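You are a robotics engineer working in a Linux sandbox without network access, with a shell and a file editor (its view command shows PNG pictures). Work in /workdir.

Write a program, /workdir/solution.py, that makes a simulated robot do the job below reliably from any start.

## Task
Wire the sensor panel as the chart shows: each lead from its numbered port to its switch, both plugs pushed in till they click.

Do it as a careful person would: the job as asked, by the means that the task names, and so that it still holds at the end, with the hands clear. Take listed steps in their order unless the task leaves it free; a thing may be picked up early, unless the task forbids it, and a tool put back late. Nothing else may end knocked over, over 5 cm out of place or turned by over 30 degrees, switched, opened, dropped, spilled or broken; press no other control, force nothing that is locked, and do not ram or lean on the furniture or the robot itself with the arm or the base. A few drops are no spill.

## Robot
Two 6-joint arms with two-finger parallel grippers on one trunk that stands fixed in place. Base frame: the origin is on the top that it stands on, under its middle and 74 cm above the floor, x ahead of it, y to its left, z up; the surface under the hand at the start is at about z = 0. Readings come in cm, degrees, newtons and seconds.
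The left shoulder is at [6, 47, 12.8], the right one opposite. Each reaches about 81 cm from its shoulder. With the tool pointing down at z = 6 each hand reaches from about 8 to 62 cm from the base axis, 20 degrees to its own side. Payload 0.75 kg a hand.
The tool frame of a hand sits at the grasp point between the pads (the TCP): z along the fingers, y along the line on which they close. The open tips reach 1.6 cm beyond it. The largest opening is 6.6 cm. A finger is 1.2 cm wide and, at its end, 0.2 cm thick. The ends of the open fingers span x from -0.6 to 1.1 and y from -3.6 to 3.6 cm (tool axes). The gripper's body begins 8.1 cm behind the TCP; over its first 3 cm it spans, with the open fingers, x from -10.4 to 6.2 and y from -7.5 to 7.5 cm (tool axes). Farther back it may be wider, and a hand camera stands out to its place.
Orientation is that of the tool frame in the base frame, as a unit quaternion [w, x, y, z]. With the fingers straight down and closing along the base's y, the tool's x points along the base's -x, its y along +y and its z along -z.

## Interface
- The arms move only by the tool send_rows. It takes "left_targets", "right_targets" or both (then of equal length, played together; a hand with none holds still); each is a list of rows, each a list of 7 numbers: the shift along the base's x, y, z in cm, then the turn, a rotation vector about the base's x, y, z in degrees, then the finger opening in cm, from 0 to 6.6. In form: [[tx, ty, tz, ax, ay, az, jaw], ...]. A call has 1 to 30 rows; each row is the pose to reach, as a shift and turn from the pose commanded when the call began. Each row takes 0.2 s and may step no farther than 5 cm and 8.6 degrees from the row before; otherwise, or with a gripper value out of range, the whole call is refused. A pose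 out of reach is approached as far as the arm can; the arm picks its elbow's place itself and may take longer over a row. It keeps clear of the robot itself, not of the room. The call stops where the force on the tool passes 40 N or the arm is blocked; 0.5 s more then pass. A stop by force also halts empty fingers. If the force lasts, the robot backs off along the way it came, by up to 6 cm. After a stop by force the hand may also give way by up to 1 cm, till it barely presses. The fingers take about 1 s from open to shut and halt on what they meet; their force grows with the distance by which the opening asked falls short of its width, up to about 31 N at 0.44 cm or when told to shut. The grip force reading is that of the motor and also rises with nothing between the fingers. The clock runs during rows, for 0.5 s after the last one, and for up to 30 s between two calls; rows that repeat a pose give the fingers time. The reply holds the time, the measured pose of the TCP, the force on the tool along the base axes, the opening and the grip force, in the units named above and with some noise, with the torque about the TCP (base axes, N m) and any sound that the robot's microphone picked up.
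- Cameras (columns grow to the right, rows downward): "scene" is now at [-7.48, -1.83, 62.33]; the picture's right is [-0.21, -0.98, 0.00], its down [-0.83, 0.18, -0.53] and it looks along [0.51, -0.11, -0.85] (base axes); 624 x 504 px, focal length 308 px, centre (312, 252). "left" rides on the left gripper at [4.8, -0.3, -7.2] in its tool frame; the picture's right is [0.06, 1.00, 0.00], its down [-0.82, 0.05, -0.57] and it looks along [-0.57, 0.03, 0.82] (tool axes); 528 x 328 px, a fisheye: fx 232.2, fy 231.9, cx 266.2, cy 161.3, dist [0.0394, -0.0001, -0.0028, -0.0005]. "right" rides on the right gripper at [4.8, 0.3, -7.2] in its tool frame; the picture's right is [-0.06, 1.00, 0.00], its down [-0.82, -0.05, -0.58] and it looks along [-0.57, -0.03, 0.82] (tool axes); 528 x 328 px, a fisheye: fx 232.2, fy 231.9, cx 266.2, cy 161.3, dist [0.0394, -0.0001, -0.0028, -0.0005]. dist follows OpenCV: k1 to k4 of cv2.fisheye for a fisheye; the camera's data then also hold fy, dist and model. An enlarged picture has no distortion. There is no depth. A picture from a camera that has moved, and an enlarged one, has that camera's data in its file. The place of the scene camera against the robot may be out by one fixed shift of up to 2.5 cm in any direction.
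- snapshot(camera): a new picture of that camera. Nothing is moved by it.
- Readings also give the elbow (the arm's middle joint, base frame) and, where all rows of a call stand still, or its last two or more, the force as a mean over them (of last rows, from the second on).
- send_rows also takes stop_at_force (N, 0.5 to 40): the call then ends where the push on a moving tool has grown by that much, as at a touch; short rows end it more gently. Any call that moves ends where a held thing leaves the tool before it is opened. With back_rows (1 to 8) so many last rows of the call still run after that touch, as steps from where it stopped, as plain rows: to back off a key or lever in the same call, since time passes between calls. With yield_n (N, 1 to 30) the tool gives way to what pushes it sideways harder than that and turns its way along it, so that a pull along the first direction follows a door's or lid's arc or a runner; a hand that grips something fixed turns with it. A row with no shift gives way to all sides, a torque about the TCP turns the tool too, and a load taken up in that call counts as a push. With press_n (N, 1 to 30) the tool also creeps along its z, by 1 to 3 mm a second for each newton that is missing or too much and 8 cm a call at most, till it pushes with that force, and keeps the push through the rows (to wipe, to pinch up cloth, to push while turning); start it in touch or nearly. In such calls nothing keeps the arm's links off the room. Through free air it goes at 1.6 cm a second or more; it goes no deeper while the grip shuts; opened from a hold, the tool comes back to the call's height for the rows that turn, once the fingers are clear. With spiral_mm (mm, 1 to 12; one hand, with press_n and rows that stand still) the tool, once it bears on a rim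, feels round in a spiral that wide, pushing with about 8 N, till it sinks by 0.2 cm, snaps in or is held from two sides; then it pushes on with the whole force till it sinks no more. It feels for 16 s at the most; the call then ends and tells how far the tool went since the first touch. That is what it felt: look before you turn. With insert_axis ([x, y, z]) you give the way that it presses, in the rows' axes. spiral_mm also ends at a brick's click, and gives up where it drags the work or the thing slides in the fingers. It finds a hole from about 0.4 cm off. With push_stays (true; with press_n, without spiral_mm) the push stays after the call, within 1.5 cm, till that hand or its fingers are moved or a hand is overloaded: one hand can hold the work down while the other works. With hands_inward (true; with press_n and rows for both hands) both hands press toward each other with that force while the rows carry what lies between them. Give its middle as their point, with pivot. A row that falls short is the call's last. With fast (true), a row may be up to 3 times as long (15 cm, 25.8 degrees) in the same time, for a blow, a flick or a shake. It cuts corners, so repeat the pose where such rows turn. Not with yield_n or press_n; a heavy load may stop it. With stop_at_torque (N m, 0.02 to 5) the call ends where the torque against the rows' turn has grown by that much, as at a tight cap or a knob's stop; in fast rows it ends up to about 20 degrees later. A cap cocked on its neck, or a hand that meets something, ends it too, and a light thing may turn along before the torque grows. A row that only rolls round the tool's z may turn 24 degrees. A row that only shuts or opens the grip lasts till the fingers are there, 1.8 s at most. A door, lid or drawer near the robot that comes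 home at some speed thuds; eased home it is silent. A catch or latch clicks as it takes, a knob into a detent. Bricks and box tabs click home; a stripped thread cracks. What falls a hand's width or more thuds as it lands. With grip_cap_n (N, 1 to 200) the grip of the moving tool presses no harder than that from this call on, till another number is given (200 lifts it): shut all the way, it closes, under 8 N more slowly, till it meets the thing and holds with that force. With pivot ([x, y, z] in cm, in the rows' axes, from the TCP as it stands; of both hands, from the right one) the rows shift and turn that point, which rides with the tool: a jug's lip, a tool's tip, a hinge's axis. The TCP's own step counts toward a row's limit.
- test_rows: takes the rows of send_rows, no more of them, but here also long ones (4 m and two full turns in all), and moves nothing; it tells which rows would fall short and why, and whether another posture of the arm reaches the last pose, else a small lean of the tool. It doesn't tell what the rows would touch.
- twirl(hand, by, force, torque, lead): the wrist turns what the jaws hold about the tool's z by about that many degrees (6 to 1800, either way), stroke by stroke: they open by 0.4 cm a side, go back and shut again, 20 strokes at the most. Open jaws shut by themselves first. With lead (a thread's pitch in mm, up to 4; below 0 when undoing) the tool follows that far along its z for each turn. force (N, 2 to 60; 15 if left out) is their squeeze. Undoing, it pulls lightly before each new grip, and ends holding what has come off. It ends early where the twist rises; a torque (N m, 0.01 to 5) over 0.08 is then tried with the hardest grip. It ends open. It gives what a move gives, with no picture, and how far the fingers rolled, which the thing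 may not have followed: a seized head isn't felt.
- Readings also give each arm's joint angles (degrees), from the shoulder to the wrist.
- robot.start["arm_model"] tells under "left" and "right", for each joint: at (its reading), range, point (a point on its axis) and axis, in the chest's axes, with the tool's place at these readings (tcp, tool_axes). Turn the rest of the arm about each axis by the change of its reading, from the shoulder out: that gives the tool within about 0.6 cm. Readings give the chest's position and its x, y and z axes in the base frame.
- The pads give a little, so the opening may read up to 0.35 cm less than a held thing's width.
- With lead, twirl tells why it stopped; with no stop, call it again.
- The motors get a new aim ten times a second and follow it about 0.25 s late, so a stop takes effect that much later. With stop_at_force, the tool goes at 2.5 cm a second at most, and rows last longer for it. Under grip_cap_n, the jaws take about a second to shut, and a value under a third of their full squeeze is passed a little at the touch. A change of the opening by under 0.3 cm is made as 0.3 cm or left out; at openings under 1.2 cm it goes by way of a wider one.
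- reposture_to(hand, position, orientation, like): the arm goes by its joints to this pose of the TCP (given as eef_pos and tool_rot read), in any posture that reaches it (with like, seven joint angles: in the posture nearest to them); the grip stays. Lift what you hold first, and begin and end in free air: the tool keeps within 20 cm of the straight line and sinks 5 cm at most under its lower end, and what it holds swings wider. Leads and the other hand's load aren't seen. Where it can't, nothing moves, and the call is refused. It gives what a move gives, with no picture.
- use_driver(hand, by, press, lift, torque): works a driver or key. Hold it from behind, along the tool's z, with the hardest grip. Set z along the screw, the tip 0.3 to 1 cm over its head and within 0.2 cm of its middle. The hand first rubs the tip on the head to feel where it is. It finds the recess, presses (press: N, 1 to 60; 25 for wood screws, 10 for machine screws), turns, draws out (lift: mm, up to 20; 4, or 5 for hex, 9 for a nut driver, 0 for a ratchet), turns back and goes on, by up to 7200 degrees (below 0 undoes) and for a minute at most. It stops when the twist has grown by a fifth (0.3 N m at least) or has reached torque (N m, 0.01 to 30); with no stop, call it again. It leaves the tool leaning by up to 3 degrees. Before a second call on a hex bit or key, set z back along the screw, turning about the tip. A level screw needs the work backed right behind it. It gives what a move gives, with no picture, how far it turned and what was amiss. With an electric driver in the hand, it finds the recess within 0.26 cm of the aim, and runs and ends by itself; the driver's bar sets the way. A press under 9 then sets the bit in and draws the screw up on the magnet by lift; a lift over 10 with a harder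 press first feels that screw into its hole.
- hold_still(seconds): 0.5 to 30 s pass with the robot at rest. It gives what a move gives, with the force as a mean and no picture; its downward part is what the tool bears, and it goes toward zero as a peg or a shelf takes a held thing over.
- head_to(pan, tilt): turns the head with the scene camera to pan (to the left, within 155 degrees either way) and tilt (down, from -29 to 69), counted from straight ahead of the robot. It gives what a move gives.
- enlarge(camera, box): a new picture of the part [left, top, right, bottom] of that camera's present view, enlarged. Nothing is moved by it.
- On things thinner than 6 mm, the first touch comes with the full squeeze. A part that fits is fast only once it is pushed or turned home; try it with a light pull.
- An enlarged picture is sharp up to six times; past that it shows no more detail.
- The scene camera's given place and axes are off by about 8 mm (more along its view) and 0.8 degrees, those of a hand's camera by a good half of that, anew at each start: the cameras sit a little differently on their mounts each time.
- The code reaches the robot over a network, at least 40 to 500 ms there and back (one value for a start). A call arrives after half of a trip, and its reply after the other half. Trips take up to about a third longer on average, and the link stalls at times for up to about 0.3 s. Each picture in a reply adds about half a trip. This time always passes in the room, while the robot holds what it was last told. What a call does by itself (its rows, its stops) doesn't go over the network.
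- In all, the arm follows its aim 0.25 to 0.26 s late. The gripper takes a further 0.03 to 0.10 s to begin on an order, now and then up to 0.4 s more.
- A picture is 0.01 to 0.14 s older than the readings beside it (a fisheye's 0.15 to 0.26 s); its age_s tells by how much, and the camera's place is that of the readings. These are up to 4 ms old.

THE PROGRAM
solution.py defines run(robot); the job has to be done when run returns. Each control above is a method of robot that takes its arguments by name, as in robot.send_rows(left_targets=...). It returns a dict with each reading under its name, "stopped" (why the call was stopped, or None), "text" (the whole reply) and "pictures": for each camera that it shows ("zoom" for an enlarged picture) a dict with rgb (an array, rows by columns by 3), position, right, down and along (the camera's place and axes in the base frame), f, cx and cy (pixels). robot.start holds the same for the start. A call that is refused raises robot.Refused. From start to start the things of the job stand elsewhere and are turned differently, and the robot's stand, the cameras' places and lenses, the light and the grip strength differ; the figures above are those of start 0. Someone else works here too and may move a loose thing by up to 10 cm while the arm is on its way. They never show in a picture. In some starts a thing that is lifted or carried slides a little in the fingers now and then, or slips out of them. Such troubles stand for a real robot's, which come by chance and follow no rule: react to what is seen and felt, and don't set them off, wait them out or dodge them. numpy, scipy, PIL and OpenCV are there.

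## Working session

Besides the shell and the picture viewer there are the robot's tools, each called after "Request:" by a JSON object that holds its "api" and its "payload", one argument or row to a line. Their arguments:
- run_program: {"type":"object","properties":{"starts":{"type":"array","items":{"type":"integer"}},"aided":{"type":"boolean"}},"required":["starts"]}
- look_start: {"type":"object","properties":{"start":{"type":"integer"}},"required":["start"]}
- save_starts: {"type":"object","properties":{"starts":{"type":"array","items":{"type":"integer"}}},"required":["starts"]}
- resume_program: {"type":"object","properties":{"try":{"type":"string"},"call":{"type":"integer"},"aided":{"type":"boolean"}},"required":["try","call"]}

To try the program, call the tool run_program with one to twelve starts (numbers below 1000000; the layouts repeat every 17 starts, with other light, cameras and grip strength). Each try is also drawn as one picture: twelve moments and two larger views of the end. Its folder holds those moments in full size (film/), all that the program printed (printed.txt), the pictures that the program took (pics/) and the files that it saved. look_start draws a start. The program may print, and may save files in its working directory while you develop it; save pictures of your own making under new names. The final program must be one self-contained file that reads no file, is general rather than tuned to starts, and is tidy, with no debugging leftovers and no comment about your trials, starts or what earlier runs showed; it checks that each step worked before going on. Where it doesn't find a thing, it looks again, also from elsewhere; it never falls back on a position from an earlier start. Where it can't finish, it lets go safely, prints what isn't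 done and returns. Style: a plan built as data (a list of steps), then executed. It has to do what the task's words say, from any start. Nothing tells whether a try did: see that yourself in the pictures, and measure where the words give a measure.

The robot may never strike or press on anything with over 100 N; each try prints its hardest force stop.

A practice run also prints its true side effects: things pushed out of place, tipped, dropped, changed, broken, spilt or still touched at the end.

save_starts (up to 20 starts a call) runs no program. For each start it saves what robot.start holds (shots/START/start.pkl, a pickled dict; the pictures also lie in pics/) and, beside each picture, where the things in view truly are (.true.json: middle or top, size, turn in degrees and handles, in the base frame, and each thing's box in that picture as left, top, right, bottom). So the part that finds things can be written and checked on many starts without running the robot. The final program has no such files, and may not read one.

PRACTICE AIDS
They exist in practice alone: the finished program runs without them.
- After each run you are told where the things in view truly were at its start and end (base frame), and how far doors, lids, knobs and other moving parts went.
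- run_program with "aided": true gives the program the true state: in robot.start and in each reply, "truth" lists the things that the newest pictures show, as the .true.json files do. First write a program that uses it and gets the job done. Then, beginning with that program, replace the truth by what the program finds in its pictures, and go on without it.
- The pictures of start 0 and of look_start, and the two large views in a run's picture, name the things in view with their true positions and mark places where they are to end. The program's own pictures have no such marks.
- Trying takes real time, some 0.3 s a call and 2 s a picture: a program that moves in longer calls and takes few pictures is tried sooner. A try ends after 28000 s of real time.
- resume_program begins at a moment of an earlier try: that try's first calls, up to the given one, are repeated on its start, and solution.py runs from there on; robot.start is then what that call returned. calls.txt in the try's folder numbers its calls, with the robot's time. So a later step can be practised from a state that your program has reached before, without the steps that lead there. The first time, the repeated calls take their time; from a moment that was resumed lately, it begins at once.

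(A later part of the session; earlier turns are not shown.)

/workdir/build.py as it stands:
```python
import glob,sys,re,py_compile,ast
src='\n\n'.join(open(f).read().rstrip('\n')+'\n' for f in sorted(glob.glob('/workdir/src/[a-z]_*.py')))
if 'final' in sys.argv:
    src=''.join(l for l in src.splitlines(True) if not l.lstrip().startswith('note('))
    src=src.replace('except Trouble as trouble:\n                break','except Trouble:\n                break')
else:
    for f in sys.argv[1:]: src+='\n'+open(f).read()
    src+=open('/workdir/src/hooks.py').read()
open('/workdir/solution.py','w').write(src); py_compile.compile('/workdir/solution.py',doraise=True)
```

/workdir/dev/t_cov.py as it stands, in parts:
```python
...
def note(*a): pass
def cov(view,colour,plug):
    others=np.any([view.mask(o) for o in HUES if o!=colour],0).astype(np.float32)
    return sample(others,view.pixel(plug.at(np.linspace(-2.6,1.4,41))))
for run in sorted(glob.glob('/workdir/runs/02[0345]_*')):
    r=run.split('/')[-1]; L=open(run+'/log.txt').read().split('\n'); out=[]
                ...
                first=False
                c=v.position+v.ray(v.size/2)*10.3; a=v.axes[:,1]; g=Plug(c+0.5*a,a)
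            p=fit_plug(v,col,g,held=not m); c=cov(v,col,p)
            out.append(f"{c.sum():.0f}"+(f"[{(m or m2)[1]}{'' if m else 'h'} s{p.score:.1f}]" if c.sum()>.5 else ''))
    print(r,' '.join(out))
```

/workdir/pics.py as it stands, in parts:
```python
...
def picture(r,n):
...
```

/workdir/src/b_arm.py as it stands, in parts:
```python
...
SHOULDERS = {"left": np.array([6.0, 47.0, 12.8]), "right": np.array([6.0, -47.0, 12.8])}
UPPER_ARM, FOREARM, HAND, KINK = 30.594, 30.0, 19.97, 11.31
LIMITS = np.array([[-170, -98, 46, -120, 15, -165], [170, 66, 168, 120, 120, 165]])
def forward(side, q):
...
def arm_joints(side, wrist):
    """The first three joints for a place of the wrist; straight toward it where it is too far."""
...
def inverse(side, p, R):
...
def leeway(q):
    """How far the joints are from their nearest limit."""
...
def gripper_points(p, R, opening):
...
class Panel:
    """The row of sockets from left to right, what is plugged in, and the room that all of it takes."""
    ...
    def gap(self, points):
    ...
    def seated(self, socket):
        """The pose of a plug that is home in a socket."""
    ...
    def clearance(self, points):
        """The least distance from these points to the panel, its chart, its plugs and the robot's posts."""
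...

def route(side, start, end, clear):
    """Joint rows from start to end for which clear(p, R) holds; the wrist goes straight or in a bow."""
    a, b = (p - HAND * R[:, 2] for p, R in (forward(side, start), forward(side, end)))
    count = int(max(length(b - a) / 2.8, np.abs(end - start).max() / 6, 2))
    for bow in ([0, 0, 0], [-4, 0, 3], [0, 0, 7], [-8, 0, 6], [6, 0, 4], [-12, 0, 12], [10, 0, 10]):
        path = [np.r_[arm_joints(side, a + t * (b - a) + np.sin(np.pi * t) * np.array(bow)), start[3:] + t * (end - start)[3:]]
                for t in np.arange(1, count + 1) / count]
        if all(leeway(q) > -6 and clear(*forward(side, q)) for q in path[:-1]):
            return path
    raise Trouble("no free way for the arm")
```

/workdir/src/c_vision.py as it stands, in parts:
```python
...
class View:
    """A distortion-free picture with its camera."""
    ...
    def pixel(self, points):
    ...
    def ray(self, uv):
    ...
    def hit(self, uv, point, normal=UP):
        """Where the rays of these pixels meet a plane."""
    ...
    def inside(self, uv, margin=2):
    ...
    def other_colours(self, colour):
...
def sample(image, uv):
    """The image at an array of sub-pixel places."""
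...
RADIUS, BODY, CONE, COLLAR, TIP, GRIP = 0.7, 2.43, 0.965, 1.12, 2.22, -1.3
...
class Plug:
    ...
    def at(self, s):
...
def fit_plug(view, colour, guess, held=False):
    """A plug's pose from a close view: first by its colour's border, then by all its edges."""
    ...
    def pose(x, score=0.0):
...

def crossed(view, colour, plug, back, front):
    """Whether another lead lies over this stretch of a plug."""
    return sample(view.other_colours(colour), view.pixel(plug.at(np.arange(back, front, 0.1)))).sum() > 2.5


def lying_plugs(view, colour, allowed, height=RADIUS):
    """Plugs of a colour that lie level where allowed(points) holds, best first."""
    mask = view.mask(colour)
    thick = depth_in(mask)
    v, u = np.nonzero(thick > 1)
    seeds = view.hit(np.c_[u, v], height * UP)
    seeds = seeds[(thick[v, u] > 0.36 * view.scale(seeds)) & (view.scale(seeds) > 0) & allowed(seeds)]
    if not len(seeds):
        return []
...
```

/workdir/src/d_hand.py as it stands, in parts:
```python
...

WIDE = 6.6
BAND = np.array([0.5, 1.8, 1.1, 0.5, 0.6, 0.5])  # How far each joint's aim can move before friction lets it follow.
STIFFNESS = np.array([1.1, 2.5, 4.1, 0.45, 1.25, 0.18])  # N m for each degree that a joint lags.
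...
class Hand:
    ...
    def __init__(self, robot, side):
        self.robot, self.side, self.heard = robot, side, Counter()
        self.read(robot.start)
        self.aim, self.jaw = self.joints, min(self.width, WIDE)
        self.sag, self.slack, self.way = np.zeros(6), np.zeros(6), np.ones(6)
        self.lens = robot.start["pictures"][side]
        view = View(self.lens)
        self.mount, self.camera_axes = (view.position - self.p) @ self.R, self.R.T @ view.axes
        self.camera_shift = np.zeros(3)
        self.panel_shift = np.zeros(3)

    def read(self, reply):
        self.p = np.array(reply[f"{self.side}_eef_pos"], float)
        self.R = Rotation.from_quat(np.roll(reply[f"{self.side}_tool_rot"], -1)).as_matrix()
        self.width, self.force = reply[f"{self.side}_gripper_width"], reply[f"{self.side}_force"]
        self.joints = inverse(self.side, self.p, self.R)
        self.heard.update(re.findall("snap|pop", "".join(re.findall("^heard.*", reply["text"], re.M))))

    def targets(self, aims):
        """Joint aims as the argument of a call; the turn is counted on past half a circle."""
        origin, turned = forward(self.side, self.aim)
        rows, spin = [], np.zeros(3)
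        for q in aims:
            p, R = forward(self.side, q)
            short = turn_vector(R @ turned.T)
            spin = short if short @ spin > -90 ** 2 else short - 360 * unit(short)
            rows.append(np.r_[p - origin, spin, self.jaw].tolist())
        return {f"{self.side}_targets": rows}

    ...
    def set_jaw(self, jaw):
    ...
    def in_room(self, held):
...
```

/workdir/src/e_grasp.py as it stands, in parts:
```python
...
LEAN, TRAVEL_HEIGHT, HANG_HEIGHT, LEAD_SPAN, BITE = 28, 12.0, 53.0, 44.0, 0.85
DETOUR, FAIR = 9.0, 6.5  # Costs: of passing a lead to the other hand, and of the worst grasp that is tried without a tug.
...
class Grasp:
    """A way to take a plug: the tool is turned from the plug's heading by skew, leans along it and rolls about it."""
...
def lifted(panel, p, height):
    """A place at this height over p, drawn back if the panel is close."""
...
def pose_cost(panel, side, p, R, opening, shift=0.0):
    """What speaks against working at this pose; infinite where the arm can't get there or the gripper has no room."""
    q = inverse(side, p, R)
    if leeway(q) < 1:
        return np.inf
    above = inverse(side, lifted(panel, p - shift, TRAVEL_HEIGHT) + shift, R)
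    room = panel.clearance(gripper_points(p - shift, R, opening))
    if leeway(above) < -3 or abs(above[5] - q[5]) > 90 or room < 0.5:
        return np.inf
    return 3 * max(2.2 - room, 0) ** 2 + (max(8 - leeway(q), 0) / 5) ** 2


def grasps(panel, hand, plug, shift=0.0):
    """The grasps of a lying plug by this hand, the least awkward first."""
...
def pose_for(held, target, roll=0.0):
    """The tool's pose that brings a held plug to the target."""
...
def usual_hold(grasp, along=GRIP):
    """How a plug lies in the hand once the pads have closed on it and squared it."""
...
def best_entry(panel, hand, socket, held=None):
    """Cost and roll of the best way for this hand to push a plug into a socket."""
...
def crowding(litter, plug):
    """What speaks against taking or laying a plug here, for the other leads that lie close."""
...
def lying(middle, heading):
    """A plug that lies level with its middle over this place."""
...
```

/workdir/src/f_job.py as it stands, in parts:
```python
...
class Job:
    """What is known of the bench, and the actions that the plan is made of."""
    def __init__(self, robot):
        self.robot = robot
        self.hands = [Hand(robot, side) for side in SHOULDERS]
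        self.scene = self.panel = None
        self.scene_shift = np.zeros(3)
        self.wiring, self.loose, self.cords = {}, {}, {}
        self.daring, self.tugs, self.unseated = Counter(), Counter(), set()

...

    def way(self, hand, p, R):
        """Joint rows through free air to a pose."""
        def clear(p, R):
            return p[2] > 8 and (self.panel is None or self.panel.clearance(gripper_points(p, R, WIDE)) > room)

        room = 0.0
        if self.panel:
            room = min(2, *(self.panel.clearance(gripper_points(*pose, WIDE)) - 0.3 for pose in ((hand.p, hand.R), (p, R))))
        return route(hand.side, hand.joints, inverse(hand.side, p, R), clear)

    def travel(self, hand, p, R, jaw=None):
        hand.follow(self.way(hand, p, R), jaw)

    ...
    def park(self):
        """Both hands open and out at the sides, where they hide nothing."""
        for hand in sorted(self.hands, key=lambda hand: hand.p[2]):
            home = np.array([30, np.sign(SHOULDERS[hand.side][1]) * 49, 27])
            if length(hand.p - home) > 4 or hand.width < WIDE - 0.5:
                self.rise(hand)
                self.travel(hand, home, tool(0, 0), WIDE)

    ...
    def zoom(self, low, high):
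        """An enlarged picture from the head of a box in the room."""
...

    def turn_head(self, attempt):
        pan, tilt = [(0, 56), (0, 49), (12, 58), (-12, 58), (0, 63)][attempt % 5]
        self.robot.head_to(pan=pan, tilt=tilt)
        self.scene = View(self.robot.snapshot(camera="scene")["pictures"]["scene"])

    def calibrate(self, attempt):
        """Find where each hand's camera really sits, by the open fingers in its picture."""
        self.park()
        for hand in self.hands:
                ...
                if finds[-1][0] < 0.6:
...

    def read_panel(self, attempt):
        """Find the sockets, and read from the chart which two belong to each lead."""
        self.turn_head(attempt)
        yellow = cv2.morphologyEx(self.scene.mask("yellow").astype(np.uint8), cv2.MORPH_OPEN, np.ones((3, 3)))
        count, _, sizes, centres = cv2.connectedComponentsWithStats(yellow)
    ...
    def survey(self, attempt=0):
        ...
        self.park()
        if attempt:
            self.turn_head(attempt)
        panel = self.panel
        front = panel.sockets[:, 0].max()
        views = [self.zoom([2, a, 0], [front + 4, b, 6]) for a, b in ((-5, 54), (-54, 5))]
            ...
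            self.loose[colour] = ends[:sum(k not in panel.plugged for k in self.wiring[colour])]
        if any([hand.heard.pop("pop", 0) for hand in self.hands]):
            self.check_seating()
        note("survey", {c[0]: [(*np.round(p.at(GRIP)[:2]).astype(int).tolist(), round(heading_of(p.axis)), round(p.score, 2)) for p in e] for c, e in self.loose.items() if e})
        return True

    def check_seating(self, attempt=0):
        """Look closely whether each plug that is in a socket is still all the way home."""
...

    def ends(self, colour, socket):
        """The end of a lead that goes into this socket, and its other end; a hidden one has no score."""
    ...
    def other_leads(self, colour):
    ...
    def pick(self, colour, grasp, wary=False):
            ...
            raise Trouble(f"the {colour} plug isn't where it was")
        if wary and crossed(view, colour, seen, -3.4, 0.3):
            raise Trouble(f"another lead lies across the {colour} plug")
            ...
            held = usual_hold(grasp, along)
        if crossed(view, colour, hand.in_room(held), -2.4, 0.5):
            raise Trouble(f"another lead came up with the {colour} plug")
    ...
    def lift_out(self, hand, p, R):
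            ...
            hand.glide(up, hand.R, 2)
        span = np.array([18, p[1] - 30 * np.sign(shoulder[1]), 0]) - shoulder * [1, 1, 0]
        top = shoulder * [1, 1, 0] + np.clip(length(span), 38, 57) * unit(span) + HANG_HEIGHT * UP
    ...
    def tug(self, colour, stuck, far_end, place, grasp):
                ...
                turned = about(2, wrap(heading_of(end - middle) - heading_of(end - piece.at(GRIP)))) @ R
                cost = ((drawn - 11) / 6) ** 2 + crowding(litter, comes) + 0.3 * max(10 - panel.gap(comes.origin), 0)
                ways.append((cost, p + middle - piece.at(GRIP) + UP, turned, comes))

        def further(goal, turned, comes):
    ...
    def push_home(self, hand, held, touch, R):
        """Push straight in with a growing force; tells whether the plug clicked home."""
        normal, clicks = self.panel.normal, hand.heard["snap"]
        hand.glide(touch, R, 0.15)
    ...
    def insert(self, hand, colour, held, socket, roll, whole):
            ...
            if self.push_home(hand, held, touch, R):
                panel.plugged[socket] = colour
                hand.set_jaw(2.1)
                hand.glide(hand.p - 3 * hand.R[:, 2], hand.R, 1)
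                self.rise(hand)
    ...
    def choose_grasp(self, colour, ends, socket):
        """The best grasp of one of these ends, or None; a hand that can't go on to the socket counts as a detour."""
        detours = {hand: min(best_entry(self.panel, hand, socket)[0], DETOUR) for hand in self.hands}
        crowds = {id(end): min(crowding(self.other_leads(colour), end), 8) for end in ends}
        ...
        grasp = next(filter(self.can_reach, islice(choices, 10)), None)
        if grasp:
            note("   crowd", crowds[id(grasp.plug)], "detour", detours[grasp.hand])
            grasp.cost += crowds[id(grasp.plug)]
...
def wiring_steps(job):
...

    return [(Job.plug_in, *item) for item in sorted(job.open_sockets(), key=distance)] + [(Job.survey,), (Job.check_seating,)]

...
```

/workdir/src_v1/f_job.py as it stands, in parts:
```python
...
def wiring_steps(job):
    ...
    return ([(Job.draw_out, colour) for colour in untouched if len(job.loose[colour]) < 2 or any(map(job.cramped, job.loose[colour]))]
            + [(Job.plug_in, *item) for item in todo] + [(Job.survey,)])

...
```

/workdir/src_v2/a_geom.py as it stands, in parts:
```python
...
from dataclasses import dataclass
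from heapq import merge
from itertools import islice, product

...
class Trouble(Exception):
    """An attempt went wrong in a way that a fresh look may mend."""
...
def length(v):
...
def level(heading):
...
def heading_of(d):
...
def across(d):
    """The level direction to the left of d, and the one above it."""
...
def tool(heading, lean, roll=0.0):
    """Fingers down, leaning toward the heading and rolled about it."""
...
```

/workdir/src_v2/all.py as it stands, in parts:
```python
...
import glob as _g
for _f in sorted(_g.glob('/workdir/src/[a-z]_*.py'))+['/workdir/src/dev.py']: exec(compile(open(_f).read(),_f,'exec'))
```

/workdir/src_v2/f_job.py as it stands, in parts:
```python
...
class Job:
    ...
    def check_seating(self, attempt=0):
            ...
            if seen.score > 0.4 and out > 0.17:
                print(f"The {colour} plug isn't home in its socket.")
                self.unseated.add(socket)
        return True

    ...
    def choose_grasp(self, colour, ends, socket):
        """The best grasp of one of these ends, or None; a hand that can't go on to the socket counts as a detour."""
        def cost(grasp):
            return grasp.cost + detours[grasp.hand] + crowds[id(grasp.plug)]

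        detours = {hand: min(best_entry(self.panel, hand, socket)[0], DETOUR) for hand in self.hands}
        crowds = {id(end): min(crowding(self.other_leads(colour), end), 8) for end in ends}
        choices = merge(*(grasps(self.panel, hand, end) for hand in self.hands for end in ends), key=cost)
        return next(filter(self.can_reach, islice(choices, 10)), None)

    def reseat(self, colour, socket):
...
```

View /workdir/v/a.png

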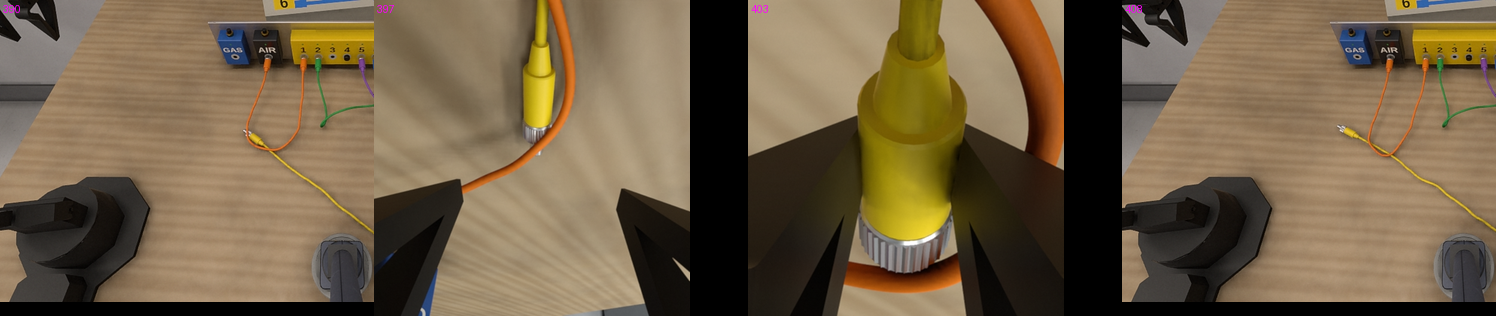

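```bash
cd /workdir && cat > dev/ed.py <<'E'
def sub(path, old, new):
    s=open(path).read(); assert s.count(old)==1,(path,s.count(old),old[:60]); open(path,'w').write(s.replace(old,new))
def between(path, a, b, new):
    s=open(path).read(); i=s.index(a); j=s.index(b,i) if b else len(s); open(path,'w').write(s[:i]+new+s[j:])
V,A,H,G,J=('/workdir/src/'+n for n in ('c_vision.py','b_arm.py','d_hand.py','e_grasp.py','f_job.py'))
E
python3 - <<'E'
exec(open('dev/ed.py').read())
between(A,'def route(',None,'''BOWS = np.array([[0, 0, 0], [-4, 0, 3], [0, 0, 7], [-8, 0, 6], [6, 0, 4], [-6, 0, 0], [-12, 0, 12], [10, 0, 10], [0, 0, 18],
                 [0, 7, 5], [0, -7, 5], [-12, 0, 0]])


def route(side, start, end, panel):
    """Joint rows through free air: the wrist goes straight or in a bow, and turns evenly, early or late."""
    def room(q):
        p, R = forward(side, q)
        return -9 if p[2] < lowest or leeway(q) < least else panel.clearance(gripper_points(p, R, WIDE)) if panel else 9

    poses = forward(side, start), forward(side, end)
    a, b = (p - HAND * R[:, 2] for p, R in poses)
    lowest, least = min(8, *(p[2] - 1 for p, _ in poses)), min(-6, leeway(start) - 2, leeway(end) - 2)
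    count = int(max(length(b - a) / 2.8, np.abs(end - start).max() / 6, 2))
    for wanted, pace, bow in product((2, 0.5), (0, 0.3, -0.3), BOWS):
        wanted = min(wanted, room(start) - 0.3, room(end) - 0.3)
        path = [np.r_[arm_joints(side, a + t * (b - a) + np.sin(np.pi * t) * bow), start[3:] + (t + pace * np.sin(np.pi * t)) * (end - start)[3:]]
                for t in np.arange(1, count + 1) / count]
        if all(room(q) > wanted for q in path[:-1]):
            return path
    raise Trouble("no free way for the arm")
''')
sub(A,'UPPER_ARM, FOREARM, HAND, KINK = 30.594, 30.0, 19.97, 11.31','UPPER_ARM, FOREARM, HAND, KINK, WIDE = 30.594, 30.0, 19.97, 11.31, 6.6')
sub(H,'WIDE = 6.6\n','')
between(J,'''    def way(self''','''    def travel(''','''    def way(self, hand, p, R):
        return route(hand.side, hand.joints, inverse(hand.side, p, R), self.panel)

''')
sub(J,'home = np.array([30, np.sign','home = np.array([24 if self.panel else 30, np.sign')
# head
sub(J,'''        self.scene = self.panel = None
''','''        self.scene = self.panel = None
        self.gaze = self.first_gaze = None
''')
between(J,'''    def turn_head(''','''    def calibrate(''','''    def turn_head(self, gaze):
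        """Look at the bench in one of a few ways."""
        if gaze != self.gaze:
            pan, tilt = [(0, 56), (0, 49), (12, 58), (-12, 58), (0, 63)][gaze % 5]
            self.robot.head_to(pan=pan, tilt=tilt)
            self.gaze, self.scene = gaze, View(self.robot.snapshot(camera="scene")["pictures"]["scene"])

''')
sub(J,'''        self.turn_head(attempt)
        yellow =''','''        self.first_gaze = attempt
        self.turn_head(attempt)
        yellow =''')
sub(J,'''        if attempt:
            self.turn_head(attempt)
        panel = self.panel''','''        self.turn_head(self.first_gaze + attempt)
        panel = self.panel''')
sub(J,'''        if any([hand.heard.pop("pop", 0) for hand in self.hands]):
            self.check_seating()
''','''        if not attempt:
            self.check_seating()
''')
between(J,'''    def check_seating(''','''    def ends(''','''    def check_seating(self):
        """Look closely whether any plug stands out farther than the others, or than it did when it had just clicked."""
        view, outs = None, {}
        for socket, colour in sorted(self.panel.plugged.items()):
            home = self.panel.seated(socket)
            if view is None or not view.inside(view.pixel(home.at(np.array([-4, 1.5]))), 30).all():
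                view = self.zoom(home.origin - [6, 17, 1], home.origin + [4, 2.5, 1])
            seen = fit_plug(view, colour, home)
            if seen.score > 0.4:
                outs[socket] = (home.origin - view.hit(view.pixel(seen.origin), home.origin)) @ home.axis
        changes = {socket: out - self.first_outs.setdefault(socket, out) for socket, out in outs.items()}
        self.unseated = {socket for socket in outs if outs[socket] - np.median([0, *outs.values()]) > 0.2
                         or changes[socket] - np.median([0, *changes.values()]) > 0.12}
        note("  seat", " ".join(f"{k}:{outs[k]:.2f}({changes[k]:.2f})" for k in outs), self.unseated)

''')
sub(J,'self.wiring, self.loose, self.cords = {}, {}, {}','self.wiring, self.loose, self.cords, self.first_outs = {}, {}, {}, {}')
sub(J,'''                panel.plugged[socket] = colour
                hand.set_jaw(2.1)''','''                panel.plugged[socket] = colour
                self.first_outs.pop(socket, None)
                hand.set_jaw(2.1)''')
sub(J,''' + [(Job.survey,), (Job.check_seating,)]''',''' + [(Job.survey,)]''')
sub(J,'''        panel = self.panel
        del panel.plugged[socket]''','''        print(f"The {colour} plug isn't home in its socket.")
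        panel = self.panel
        del panel.plugged[socket]''')
between(H,'''        self.heard.update(''','''

    def targets''','''        self.clicks += len(re.findall("^heard.*snap", reply["text"], re.M))''')
sub(H,'self.robot, self.side, self.heard = robot, side, Counter()','self.robot, self.side, self.clicks = robot, side, 0')
s=open(J).read().replace('hand.heard["snap"]','hand.clicks'); open(J,'w').write(s)
# lift-out, crossing, tug
sub(J,'span = np.array([18, p[1]','span = np.array([max(18, self.panel.sockets[:, 0].mean() - 18), p[1]')
sub(J,'crossed(view, colour, seen, -3.4, 0.3)','crossed(view, colour, seen, -3.4)')
sub(J,'crossed(view, colour, hand.in_room(held), -2.4, 0.5)','crossed(view, colour, hand.in_room(held), -2.4)')
between(V,'def crossed(','def lying_plugs(','''def crossed(view, colour, plug, back):
    """Whether another lead lies over a plug between its tip and a place along it."""
    top = plug.at(np.arange(back, TIP - 0.1, 0.1)) + 0.35 * across(plug.axis)[1]
    return sample(view.other_colours(colour), view.pixel(top)).sum() > 2.5


''')
sub(J,'''                cost = ((drawn - 11) / 6) ** 2 + crowding(litter, comes) + 0.3 * max(10 - panel.gap(comes.origin), 0)
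''','''                cost = ((drawn - 11) / 6) ** 2 + crowding(litter, comes) + 0.3 * max(10 - panel.gap(comes.origin), 0)
                cost += max(length(end - far_end) - length(comes.origin - far_end), 0) / 4
''')
between(J,'''        detours = {hand: min(best_entry''','''        if grasp:
            note("   crowd"''','''        def cost(grasp):
            return grasp.cost + crowds[id(grasp.plug)] + (detours[grasp.hand] if abs(grasp.lean - LEAN) < 10 else DETOUR)

        detours = {hand: min(best_entry(self.panel, hand, socket)[0], DETOUR) for hand in self.hands}
        crowds = {id(end): min(crowding(self.other_leads(colour), end), 8) for end in ends}
        choices = [grasp for hand, end in product(self.hands, ends) for grasp in islice(grasps(self.panel, hand, end), 8)]
        grasp = next(filter(self.can_reach, sorted(choices, key=cost)[:12]), None)
''')
sub('src/a_geom.py','from heapq import merge\n','')
E
python3 build.py && cat > dev/t_rt2.py <<'E'
exec(open('/workdir/src/all.py').read())
import time
ys=np.array([0,-8,-16.5,-19.9,-23.3,-30.1,-33.5,-42,-49.5,-57])
class Hd:
    def __init__(s,side): s.side=side
rng=np.random.default_rng(int(sys.argv[1])); fails=Counter(); n=0; t0=time.time()
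while time.time()-t0<150:
    P=Panel(np.c_[np.full(10,rng.choice([33.9,38.9,43.9])+rng.normal()*.5),rng.choice([15,20,25,30,35])+ys,np.full(10,5.)],level(0),[])
    P.plugged={k:1 for k in range(10) if rng.random()<.5}
    h=Hd(rng.choice(['left','right'])); plug=lying([rng.uniform(2,P.sockets[0,0]-2),rng.uniform(-50,50)],rng.uniform(-180,180))
    g=next(grasps(P,h,plug),None)
    if not g: continue
    p,R=g.pose(plug); p=lifted(P,p+rng.normal(size=3)*.7,12); q=inverse(h.side,p,R); n+=1
    home=inverse(h.side,np.array([24,np.sign(SHOULDERS[h.side][1])*49,27]),tool(0,0))
    k=rng.integers(10); c,roll=best_entry(P,h,k)
    tests={'to home':(q,home),'from home':(home,q)}
    if c<9:
        pp,RR=pose_for(usual_hold(Grasp(h,0,LEAN,0)),Plug(P.sockets[k]-(TIP+5)*P.normal,P.normal),roll); e=inverse(h.side,lifted(P,pp,12),RR)
        tests['to socket']=(q,e); tests['socket home']=(e,home)
    for name,(a,b) in tests.items():
        try: route(h.side,a,b,P)
        except Trouble: fails[name]+=1; print(name,h.side,P.sockets[0],p,round(heading_of(plug.axis)),g.skew,g.lean,g.roll,round(g.cost,1),k)
print(n,fails)
E
(python3 dev/t_rt2.py 1 & python3 dev/t_rt2.py 2; wait) | tail -20; python3 - <<'E'
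s=open('/workdir/dev/t_cov.py').read()
s=s.replace("plug.at(np.linspace(-2.6,1.4,41))","plug.at(np.arange(-2.4,TIP-.1,.1))+.35*across(plug.axis)[1]").replace("02[0345]_*","02[3-6]_*").replace("c.sum()>.5","c.sum()>1.5")
s=s.replace("c=v.position+v.ray(v.size/2)*10.3; a=v.axes[:,1]; g=Plug(c+0.5*a,a)","""q=pics.picture(r,int(m2[1])); side_=side; import pickle
                full=View(json.load(open(run+f'/pics/000_{side}.json'))|{'rgb':np.zeros((9,9,3),np.uint8)})
                continue""")
open('/workdir/dev/t_cov2.py','w').write(s)
E
python3 dev/t_cov2.py | sed 's/ 0\b//g'
```

```text
to home right [33.91 25.    5.  ] [ 8.45 18.56 12.  ] 31 20 35 8 4.2 2
from home right [33.91 25.    5.  ] [ 8.45 18.56 12.  ] 31 20 35 8 4.2 2
to home left [43.61 25.    5.  ] [ 10.16 -15.38  12.  ] -7 -20 35 -8 3.7 0
from home left [43.61 25.    5.  ] [ 10.16 -15.38  12.  ] -7 -20 35 -8 3.7 0
to socket left [43.61 25.    5.  ] [ 10.16 -15.38  12.  ] -7 -20 35 -8 3.7 0
to home right [44.2 30.   5. ] [ 6.94 19.51 12.  ] 12 20 42 15 6.3 2
from home right [44.2 30.   5. ] [ 6.94 19.51 12.  ] 12 20 42 15 6.3 2
to home left [33.62 35.    5.  ] [ 5.05 -9.62 12.  ] -108 10 12 -8 6.9 1
from home left [33.62 35.    5.  ] [ 5.05 -9.62 12.  ] -108 10 12 -8 6.9 1
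to home right [38.14 20.    5.  ] [10.95 12.34 12.  ] -15 20 28 8 2.6 7
from home right [38.14 20.    5.  ] [10.95 12.34 12.  ] -15 20 28 8 2.6 7
to home left [42.5 20.   5. ] [  0.89 -16.75  12.  ] -37 0 35 -8 2.5 6
from home left [42.5 20.   5. ] [  0.89 -16.75  12.  ] -37 0 35 -8 2.5 6
to home left [38.77 30.    5.  ] [  4.8  -14.69  12.  ] -24 -20 35 0 2.9 4
from home left [38.77 30.    5.  ] [  4.8  -14.69  12.  ] -24 -20 35 0 2.9 4
to socket left [38.77 30.    5.  ] [  4.8  -14.69  12.  ] -24 -20 35 0 2.9 4
to home right [38.83 15.    5.  ] [ 6.53 19.35 12.  ] 14 20 42 15 6.3 2
from home right [38.83 15.    5.  ] [ 6.53 19.35 12.  ] 14 20 42 15 6.3 2
to socket right [38.83 15.    5.  ] [ 6.53 19.35 12.  ] 14 20 42 15 6.3 2
1438 Counter({'to home': 21, 'from home': 21, 'to socket': 7})
023_start0
024_start1
024_start2
024_start3
024_start4
025_start10 10[380 s0.8]
025_start5 
025_start6 6[227 s0.8]
025_start7
025_start8 8[388 s0.6] 9[873 s0.8] 9[888 s0.8]
025_start9
026_start11
026_start12
026_start13
026_start14
026_start15 8[291 s0.8] 7[398 s0.8]
026_start16
026_start5
```

```bash
cd /workdir && python3 - <<'E'
exec(open('dev/ed.py').read())
sub(G,'''    if leeway(q) < 1:
        return np.inf
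''','''    behind_mast = p[0] < 13 and p[1] * np.sign(SHOULDERS[side][1]) < -7
    if leeway(q) < 1 or behind_mast:
        return np.inf
''')
E
python3 build.py; cat > sm.sh <<'E'
#!/bin/bash
# one-line summaries: sm.sh RUNPREFIX
for d in /workdir/runs/$1*; do echo "--- $(basename $d) picks $(grep -c '\] pick' $d/log.txt) tugs $(grep -c '\] tug' $d/log.txt) lays $(grep -c '\] lay' $d/log.txt) $(grep -o 'end t.*' $d/log.txt)"
grep -E '!!|heard: [^s]|Traceback|seat .*\{[0-9]' $d/log.txt | cut -c1-${w:-150}; done
E
chmod +x sm.sh
```

```text
(no output)
```

Request:
{"api": "run_program", "payload": {
  "starts": [5,14,15,16,1,8],
  "aided": true
}}

```text
start 5: the program ran to its end; ended at 1067 s after 612 calls; force stops 0; side effects: none; picture: runs/027_start5/film.png
truly, at the start (base frame, cm): orange lead middle [26.0, 15.2, 0.3]; orange plug middle [23.8, 39.6, 0.7], turned 9.0 degrees; orange plug middle [27.8, -9.2, 0.7], turned -179.0 degrees; green lead middle [36.7, 2.9, 0.4]; green plug middle [35.2, 27.0, 0.7], turned 171.0 degrees; green plug middle [38.6, -21.2, 0.7], turned -2.0 degrees; yellow lead middle [19.8, 14.9, 0.3]; yellow plug middle [17.5, 39.3, 0.7], turned 9.0 degrees; yellow plug middle [21.9, -9.5, 0.7], turned -178.0 degrees; purple lead middle [33.9, -5.6, 0.3]; purple plug middle [40.1, 18.0, 0.7], turned -14.0 degrees; purple plug middle [30.8, -29.8, 0.7], turned 174.0 degrees; blue lead middle [25.1, -0.6, 0.5]; blue plug middle [27.3, 23.8, 0.8], turned -179.0 degrees; blue plug middle [23.7, -25.1, 0.7], turned 1.0 degrees; wiring chart middle [65.8, 6.0, 17.3], turned -103.0 degrees
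truly, at the end (base frame, cm): orange lead middle [30.0, 18.6, 2.5]; orange plug middle [42.7, 22.0, 5.0], turned -84.0 degrees; orange plug middle [42.8, 13.5, 5.0], turned -90.0 degrees; green lead middle [31.4, -0.1, 2.2]; green plug middle [42.8, 10.1, 5.0], turned 85.0 degrees; green plug middle [42.8, -12.0, 5.0], turned 91.0 degrees; yellow lead middle [30.9, 19.1, 2.9]; yellow plug middle [42.8, 30.0, 5.0], turned -80.0 degrees; yellow plug middle [42.8, 6.7, 5.0], turned -88.0 degrees; purple lead middle [31.7, -13.2, 2.3]; purple plug middle [42.8, -0.1, 5.0], turned -91.0 degrees; purple plug middle [42.8, -27.0, 5.0], turned -101.0 degrees; blue lead middle [30.1, -12.0, 3.1]; blue plug middle [42.8, -3.5, 5.1], turned -88.0 degrees; blue plug middle [42.8, -19.5, 5.0], turned 92.0 degrees
plug_in: the left arm fell short
plug_in: the left arm fell short
plug_in: another lead lies across the yellow plug
plug_in: another lead lies across the yellow plug
All leads are plugged in as the chart shows.

start 14: the program ran to its end; ended at 876 s after 569 calls; force stops 1, the hardest at 49 N; side effects: none; picture: runs/027_start14/film.png
truly, at the start (base frame, cm): orange lead middle [19.8, 1.3, 0.3]; orange plug middle [19.6, 25.8, 0.7], turned 4.0 degrees; orange plug middle [19.8, -23.2, 0.7], turned 177.0 degrees; green lead middle [29.7, -13.4, 0.4]; green plug middle [27.8, 10.9, 0.7], turned 180.0 degrees; green plug middle [31.8, -37.7, 0.7], turned 6.0 degrees; yellow lead middle [8.6, -10.0, 0.3]; yellow plug middle [6.0, 14.3, 0.7], turned 9.0 degrees; yellow plug middle [11.0, -34.4, 0.7], turned -178.0 degrees; purple lead middle [29.7, 1.5, 0.3]; purple plug middle [29.9, 26.0, 0.7], turned 2.0 degrees; purple plug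 middle [28.9, -22.9, 0.7], turned 175.0 degrees; blue lead middle [15.8, -7.0, 0.3]; blue plug middle [15.1, 17.5, 0.7], turned 178.0 degrees; blue plug middle [16.8, -31.5, 0.7], turned 5.0 degrees; wiring chart middle [55.9, -0.5, 17.3], turned -78.0 degrees
truly, at the end (base frame, cm): orange lead middle [20.0, 8.0, 2.5]; orange plug middle [32.8, 12.0, 5.0], turned -89.0 degrees; orange plug middle [32.8, 3.5, 5.0], turned -90.0 degrees; green lead middle [30.4, -6.7, 2.4]; green plug middle [32.8, -22.0, 5.0], turned 89.0 degrees; green plug middle [32.8, 0.1, 5.0], turned 90.0 degrees; yellow lead middle [20.9, 9.0, 2.9]; yellow plug middle [32.8, 20.0, 5.0], turned -84.0 degrees; yellow plug middle [32.8, -3.3, 5.0], turned -88.0 degrees; purple lead middle [23.9, -24.1, 2.6]; purple plug middle [32.8, -10.0, 5.0], turned -90.0 degrees; purple plug middle [32.8, -37.0, 5.0], turned -88.0 degrees; blue lead middle [24.0, -20.5, 3.3]; blue plug middle [32.8, -29.5, 5.0], turned 83.0 degrees; blue plug middle [32.8, -13.5, 5.0], turned 90.0 degrees
plug_in: stopped in row 1 (right hand): the force on the tool passed its limit at 49 N (the readings are from after the stop); the commanded pose is now the measured one
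All leads are plugged in as the chart shows.

start 15: the program ran to its end; ended at 1925 s after 1096 calls; force stops 5, the hardest at 50 N; side effects: none; picture: runs/027_start15/film.png
truly, at the start (base frame, cm): orange lead middle [35.2, 10.2, 0.5]; orange plug middle [38.1, 34.1, 0.7], turned -17.0 degrees; orange plug middle [37.5, -14.1, 0.7], turned -169.0 degrees; green lead middle [43.7, 11.2, 0.3]; green plug middle [45.9, 35.6, 0.7], turned 172.0 degrees; green plug middle [41.7, -13.2, 0.7], turned -1.0 degrees; yellow lead middle [18.7, -3.0, 0.3]; yellow plug middle [20.6, 21.4, 0.7], turned -1.0 degrees; yellow plug middle [16.6, -27.4, 0.7], turned 172.0 degrees; purple lead middle [38.9, -12.2, 0.3]; purple plug middle [41.0, 12.2, 0.7], turned -2.0 degrees; purple plug middle [36.7, -36.6, 0.7], turned 172.0 degrees; blue lead middle [35.5, -4.1, 0.3]; blue plug middle [41.3, 19.5, 0.7], turned 156.0 degrees; blue plug middle [31.7, -28.2, 0.7], turned -7.0 degrees; wiring chart middle [67.0, -1.1, 17.3], turned -82.0 degrees
truly, at the end (base frame, cm): orange lead middle [30.1, 12.3, 2.4]; orange plug middle [42.8, 17.0, 5.0], turned -86.0 degrees; orange plug middle [42.8, 8.5, 5.0], turned -91.0 degrees; green lead middle [23.9, 5.4, 0.4]; green plug middle [25.1, 25.4, 0.8], turned 158.0 degrees; green plug middle [41.0, -3.9, 0.7], turned 98.0 degrees; yellow lead middle [31.0, 14.0, 2.9]; yellow plug middle [42.8, 25.0, 5.0], turned 89.0 degrees; yellow plug middle [42.8, 1.7, 5.0], turned -106.0 degrees; purple lead middle [31.7, -18.8, 2.5]; purple plug middle [42.8, -5.1, 5.0], turned -91.0 degrees; purple plug middle [42.8, -32.0, 5.0], turned -94.0 degrees; blue lead middle [30.4, -15.9, 2.5]; blue plug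 middle [42.8, -8.5, 5.0], turned 90.0 degrees; blue plug middle [42.8, -24.5, 5.0], turned 92.0 degrees
n: stopped in row 8 (left hand): the force on the tool passed its limit at 50 N (the readings are from after the stop); the commanded pose is now the measured one
plug_in: the green plug is out of reach
plug_in: the green plug is out of reach
plug_in: the green plug is out of reach
plug_in: the green plug is out of reach
plug_in: the green plug is out of reach
plug_in: the green plug is out of reach
plug_in: stopped in row 8 (left hand): the force on the tool passed its limit at 44 N (the readings are from after the stop); the commanded pose is now the measured one
plug_in: stopped in row 8 (left hand): the force on the tool passed its limit at 40 N (the readings are from after the stop); the commanded pose is now the measured one
plug_in: another lead lies across the blue plug
plug_in: stopped in row 13 (right hand): the force on the tool passed its limit at 47 N (the readings are from after the stop); the commanded pose is now the measured one
plug_in: another lead lies across the yellow plug
plug_in: another lead lies across the yellow plug
The purple plug isn't home in its socket.
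The purple plug isn't home in its socket.
plug_in: the green plug is out of reach
plug_in: the green plug is out of reach
plug_in: the green plug is out of reach
plug_in: the green plug is out of reach
plug_in: the green plug is out of reach
plug_in: the green plug is out of reach
plug_in: the green plug is out of reach
plug_in: the green plug is out of reach
plug_in: the green plug is out of reach
plug_in: the green plug is out of reach
plug_in: the green plug is out of reach
plug_in: the green plug is out of reach
plug_in: the green plug is out of reach
plug_in: the green plug is out of reach
plug_in: the green plug is out of reach
plug_in: the green plug is out of reach
plug_in: the green plug is out of reach
plug_in: the green plug is out of reach
plug_in: the green plug is out of reach
plug_in: the green plug is out of reach
plug_in: the green plug is out of reach
plug_in: the green plug is out of reach
plug_in: the green plug is out of reach
plug_in: the green plug is out of reach
plug_in: the green plug is out of reach
plug_in: the green plug is out of reach
plug_in: the green plug is out of reach
plug_in: the green plug is out of reach
plug_in: the green plug is out of reach
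plug_in: the green plug is out of reach
plug_in: the green plug is out of reach
Not done: the green lead isn't in socket 8 from the left.
Not done: the green lead isn't in socket 4 from the left.

start 16: the program ran to its end; ended at 1389 s after 1142 calls; force stops 1, the hardest at 40 N; side effects: none; picture: runs/027_start16/film.png
truly, at the start (base frame, cm): orange lead middle [40.4, 14.5, 0.3]; orange plug middle [40.8, 39.0, 0.7], turned 2.0 degrees; orange plug middle [39.8, -10.0, 0.7], turned 175.0 degrees; green lead middle [36.5, 1.3, 0.3]; green plug middle [36.3, 25.8, 0.7], turned 177.0 degrees; green plug middle [37.0, -23.2, 0.7], turned 4.0 degrees; yellow lead middle [18.1, 15.8, 0.3]; yellow plug middle [19.8, 40.2, 0.7], turned -1.0 degrees; yellow plug middle [16.2, -8.6, 0.7], turned 172.0 degrees; purple lead middle [29.8, 6.0, 0.3]; purple plug middle [29.6, 30.5, 0.7], turned 4.0 degrees; purple plug middle [29.8, -18.5, 0.7], turned 177.0 degrees; blue lead middle [25.2, -7.3, 0.3]; blue plug middle [23.1, 17.1, 0.7], turned -178.0 degrees; blue plug middle [27.6, -31.7, 0.7], turned 9.0 degrees; wiring chart middle [66.6, -5.3, 17.3], turned -94.0 degrees
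truly, at the end (base frame, cm): orange lead middle [30.0, 18.4, 2.5]; orange plug middle [42.7, 22.0, 5.0], turned -77.0 degrees; orange plug middle [42.8, 13.5, 5.0], turned -90.0 degrees; green lead middle [31.0, -0.4, 2.2]; green plug middle [42.8, 10.1, 5.0], turned -80.0 degrees; green plug middle [42.8, -12.0, 5.0], turned 96.0 degrees; yellow lead middle [29.7, -1.4, 2.8]; yellow plug middle [42.8, 6.7, 5.0], turned 90.0 degrees; yellow plug middle [25.3, 10.1, 0.7], turned -32.0 degrees; purple lead middle [31.5, -13.6, 2.5]; purple plug middle [42.8, -0.1, 5.0], turned -89.0 degrees; purple plug middle [42.8, -27.0, 5.0], turned 93.0 degrees; blue lead middle [30.1, -11.9, 3.0]; blue plug middle [42.8, -3.5, 5.0], turned -91.0 degrees; blue plug middle [42.8, -19.5, 5.0], turned -179.0 degrees
plug_in: the orange cord isn't where it was
plug_in: stopped in row 6 (left hand): the force on the tool passed its limit at 40 N (the readings are from after the stop); the commanded pose is now the measured one
let_go: the wrist would have to turn over
let_go: the left arm fell short
plug_in: the yellow plug isn't where it was
let_go: the left arm fell short
let_go: the left arm fell short
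let_go: the left arm fell short
plug_in: the left arm fell short
let_go: the left arm fell short
let_go: the left arm fell short
let_go: the left arm fell short
plug_in: the left arm fell short
let_go: the left arm fell short
let_go: the left arm fell short
let_go: the left arm fell short
plug_in: the left arm fell short
let_go: the left arm fell short
let_go: the left arm fell short
let_go: the left arm fell short
plug_in: the left arm fell short
let_go: the left arm fell short
let_go: the left arm fell short
let_go: the left arm fell short
plug_in: the left arm fell short
let_go: the left arm fell short
let_go: the left arm fell short
let_go: the left arm fell short
plug_in: the left arm fell short
let_go: the left arm fell short
let_go: the left arm fell short
let_go: the left arm fell short
plug_in: the yellow plug has moved
Not done: the yellow lead isn't in socket 1 from the left.

start 1: the program ran to its end; ended at 733 s after 513 calls; force stops 0; side effects: none; picture: runs/027_start1/film.png
truly, at the start (base frame, cm): orange lead middle [42.1, -2.7, 0.5]; orange plug middle [40.0, 21.7, 0.7], turned -172.0 degrees; orange plug middle [42.9, -27.2, 0.7], turned 8.0 degrees; green lead middle [38.5, 15.8, 0.3]; green plug middle [39.9, 40.2, 0.7], turned 175.0 degrees; green plug middle [38.0, -8.7, 0.7], turned 1.0 degrees; yellow lead middle [16.8, 5.7, 0.3]; yellow plug middle [15.5, 30.2, 0.7], turned 6.0 degrees; yellow plug middle [17.9, -18.8, 0.7], turned 179.0 degrees; purple lead middle [41.4, 7.2, 0.3]; purple plug middle [37.9, 31.4, 0.7], turned 4.0 degrees; purple plug middle [43.6, -17.1, 0.7], turned 179.0 degrees; blue lead middle [30.1, -3.5, 0.3]; blue plug middle [25.3, 20.5, 0.7], turned -172.0 degrees; blue plug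 middle [35.1, -27.5, 0.7], turned 15.0 degrees; wiring chart middle [63.1, 14.7, 17.3], turned -93.0 degrees
truly, at the end (base frame, cm): orange lead middle [30.1, 17.9, 2.3]; orange plug middle [42.8, 22.0, 5.0], turned -90.0 degrees; orange plug middle [42.8, 13.5, 5.0], turned -92.0 degrees; green lead middle [34.2, 0.3, 1.9]; green plug middle [42.8, 10.1, 5.0], turned -90.0 degrees; green plug middle [42.8, -12.0, 5.0], turned 98.0 degrees; yellow lead middle [31.0, 19.3, 2.7]; yellow plug middle [42.8, 30.0, 5.0], turned 88.0 degrees; yellow plug middle [42.8, 6.7, 5.0], turned -90.0 degrees; purple lead middle [31.9, -13.6, 2.1]; purple plug middle [42.8, -0.1, 5.0], turned -89.0 degrees; purple plug middle [42.8, -27.0, 5.0], turned 91.0 degrees; blue lead middle [30.3, -11.2, 2.4]; blue plug middle [42.8, -3.5, 5.0], turned 87.0 degrees; blue plug middle [42.8, -19.5, 5.0], turned 95.0 degrees
All leads are plugged in as the chart shows.

start 8: the program ran to its end; ended at 744 s after 513 calls; force stops 0; side effects: none; picture: runs/027_start8/film.png
truly, at the start (base frame, cm): orange lead middle [23.3, 1.2, 0.3]; orange plug middle [22.8, 25.6, 0.7], turned 4.0 degrees; orange plug middle [23.6, -23.3, 0.7], turned 177.0 degrees; green lead middle [33.7, -16.2, 0.3]; green plug middle [35.9, 8.2, 0.7], turned 174.0 degrees; green plug middle [31.8, -40.6, 0.7], turned -1.0 degrees; yellow lead middle [14.8, -7.0, 0.3]; yellow plug middle [13.8, 17.5, 0.7], turned 6.0 degrees; yellow plug middle [15.6, -31.5, 0.7], turned 179.0 degrees; purple lead middle [35.0, -4.0, 0.4]; purple plug middle [34.3, 20.3, 0.7], turned -2.0 degrees; purple plug middle [34.6, -28.2, 0.7], turned 170.0 degrees; blue lead middle [28.5, -5.4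, 0.3]; blue plug middle [28.6, 19.0, 0.7], turned 177.0 degrees; blue plug middle [28.7, -29.9, 0.7], turned 4.0 degrees; wiring chart middle [62.2, -18.1, 17.3], turned -93.0 degrees
truly, at the end (base frame, cm): orange lead middle [25.1, 3.7, 2.5]; orange plug middle [37.8, 7.0, 5.0], turned 78.0 degrees; orange plug middle [37.8, -1.5, 5.0], turned -88.0 degrees; green lead middle [29.5, -12.6, 3.5]; green plug middle [37.7, -26.9, 5.0], turned 88.0 degrees; green plug middle [37.8, -4.9, 5.0], turned 90.0 degrees; yellow lead middle [26.1, 4.7, 2.9]; yellow plug middle [37.8, 15.0, 5.0], turned 85.0 degrees; yellow plug middle [37.8, -8.3, 5.1], turned -89.0 degrees; purple lead middle [27.3, -30.1, 3.3]; purple plug middle [37.8, -15.1, 4.9], turned -90.0 degrees; purple plug middle [37.7, -42.0, 5.0], turned -91.0 degrees; blue lead middle [26.0, -24.9, 3.1]; blue plug middle [37.8, -18.5, 5.0], turned 90.0 degrees; blue plug middle [37.8, -34.5, 5.0], turned 91.0 degrees
plug_in: the pin or the socket can't be seen well
All leads are plugged in as the chart shows.
```

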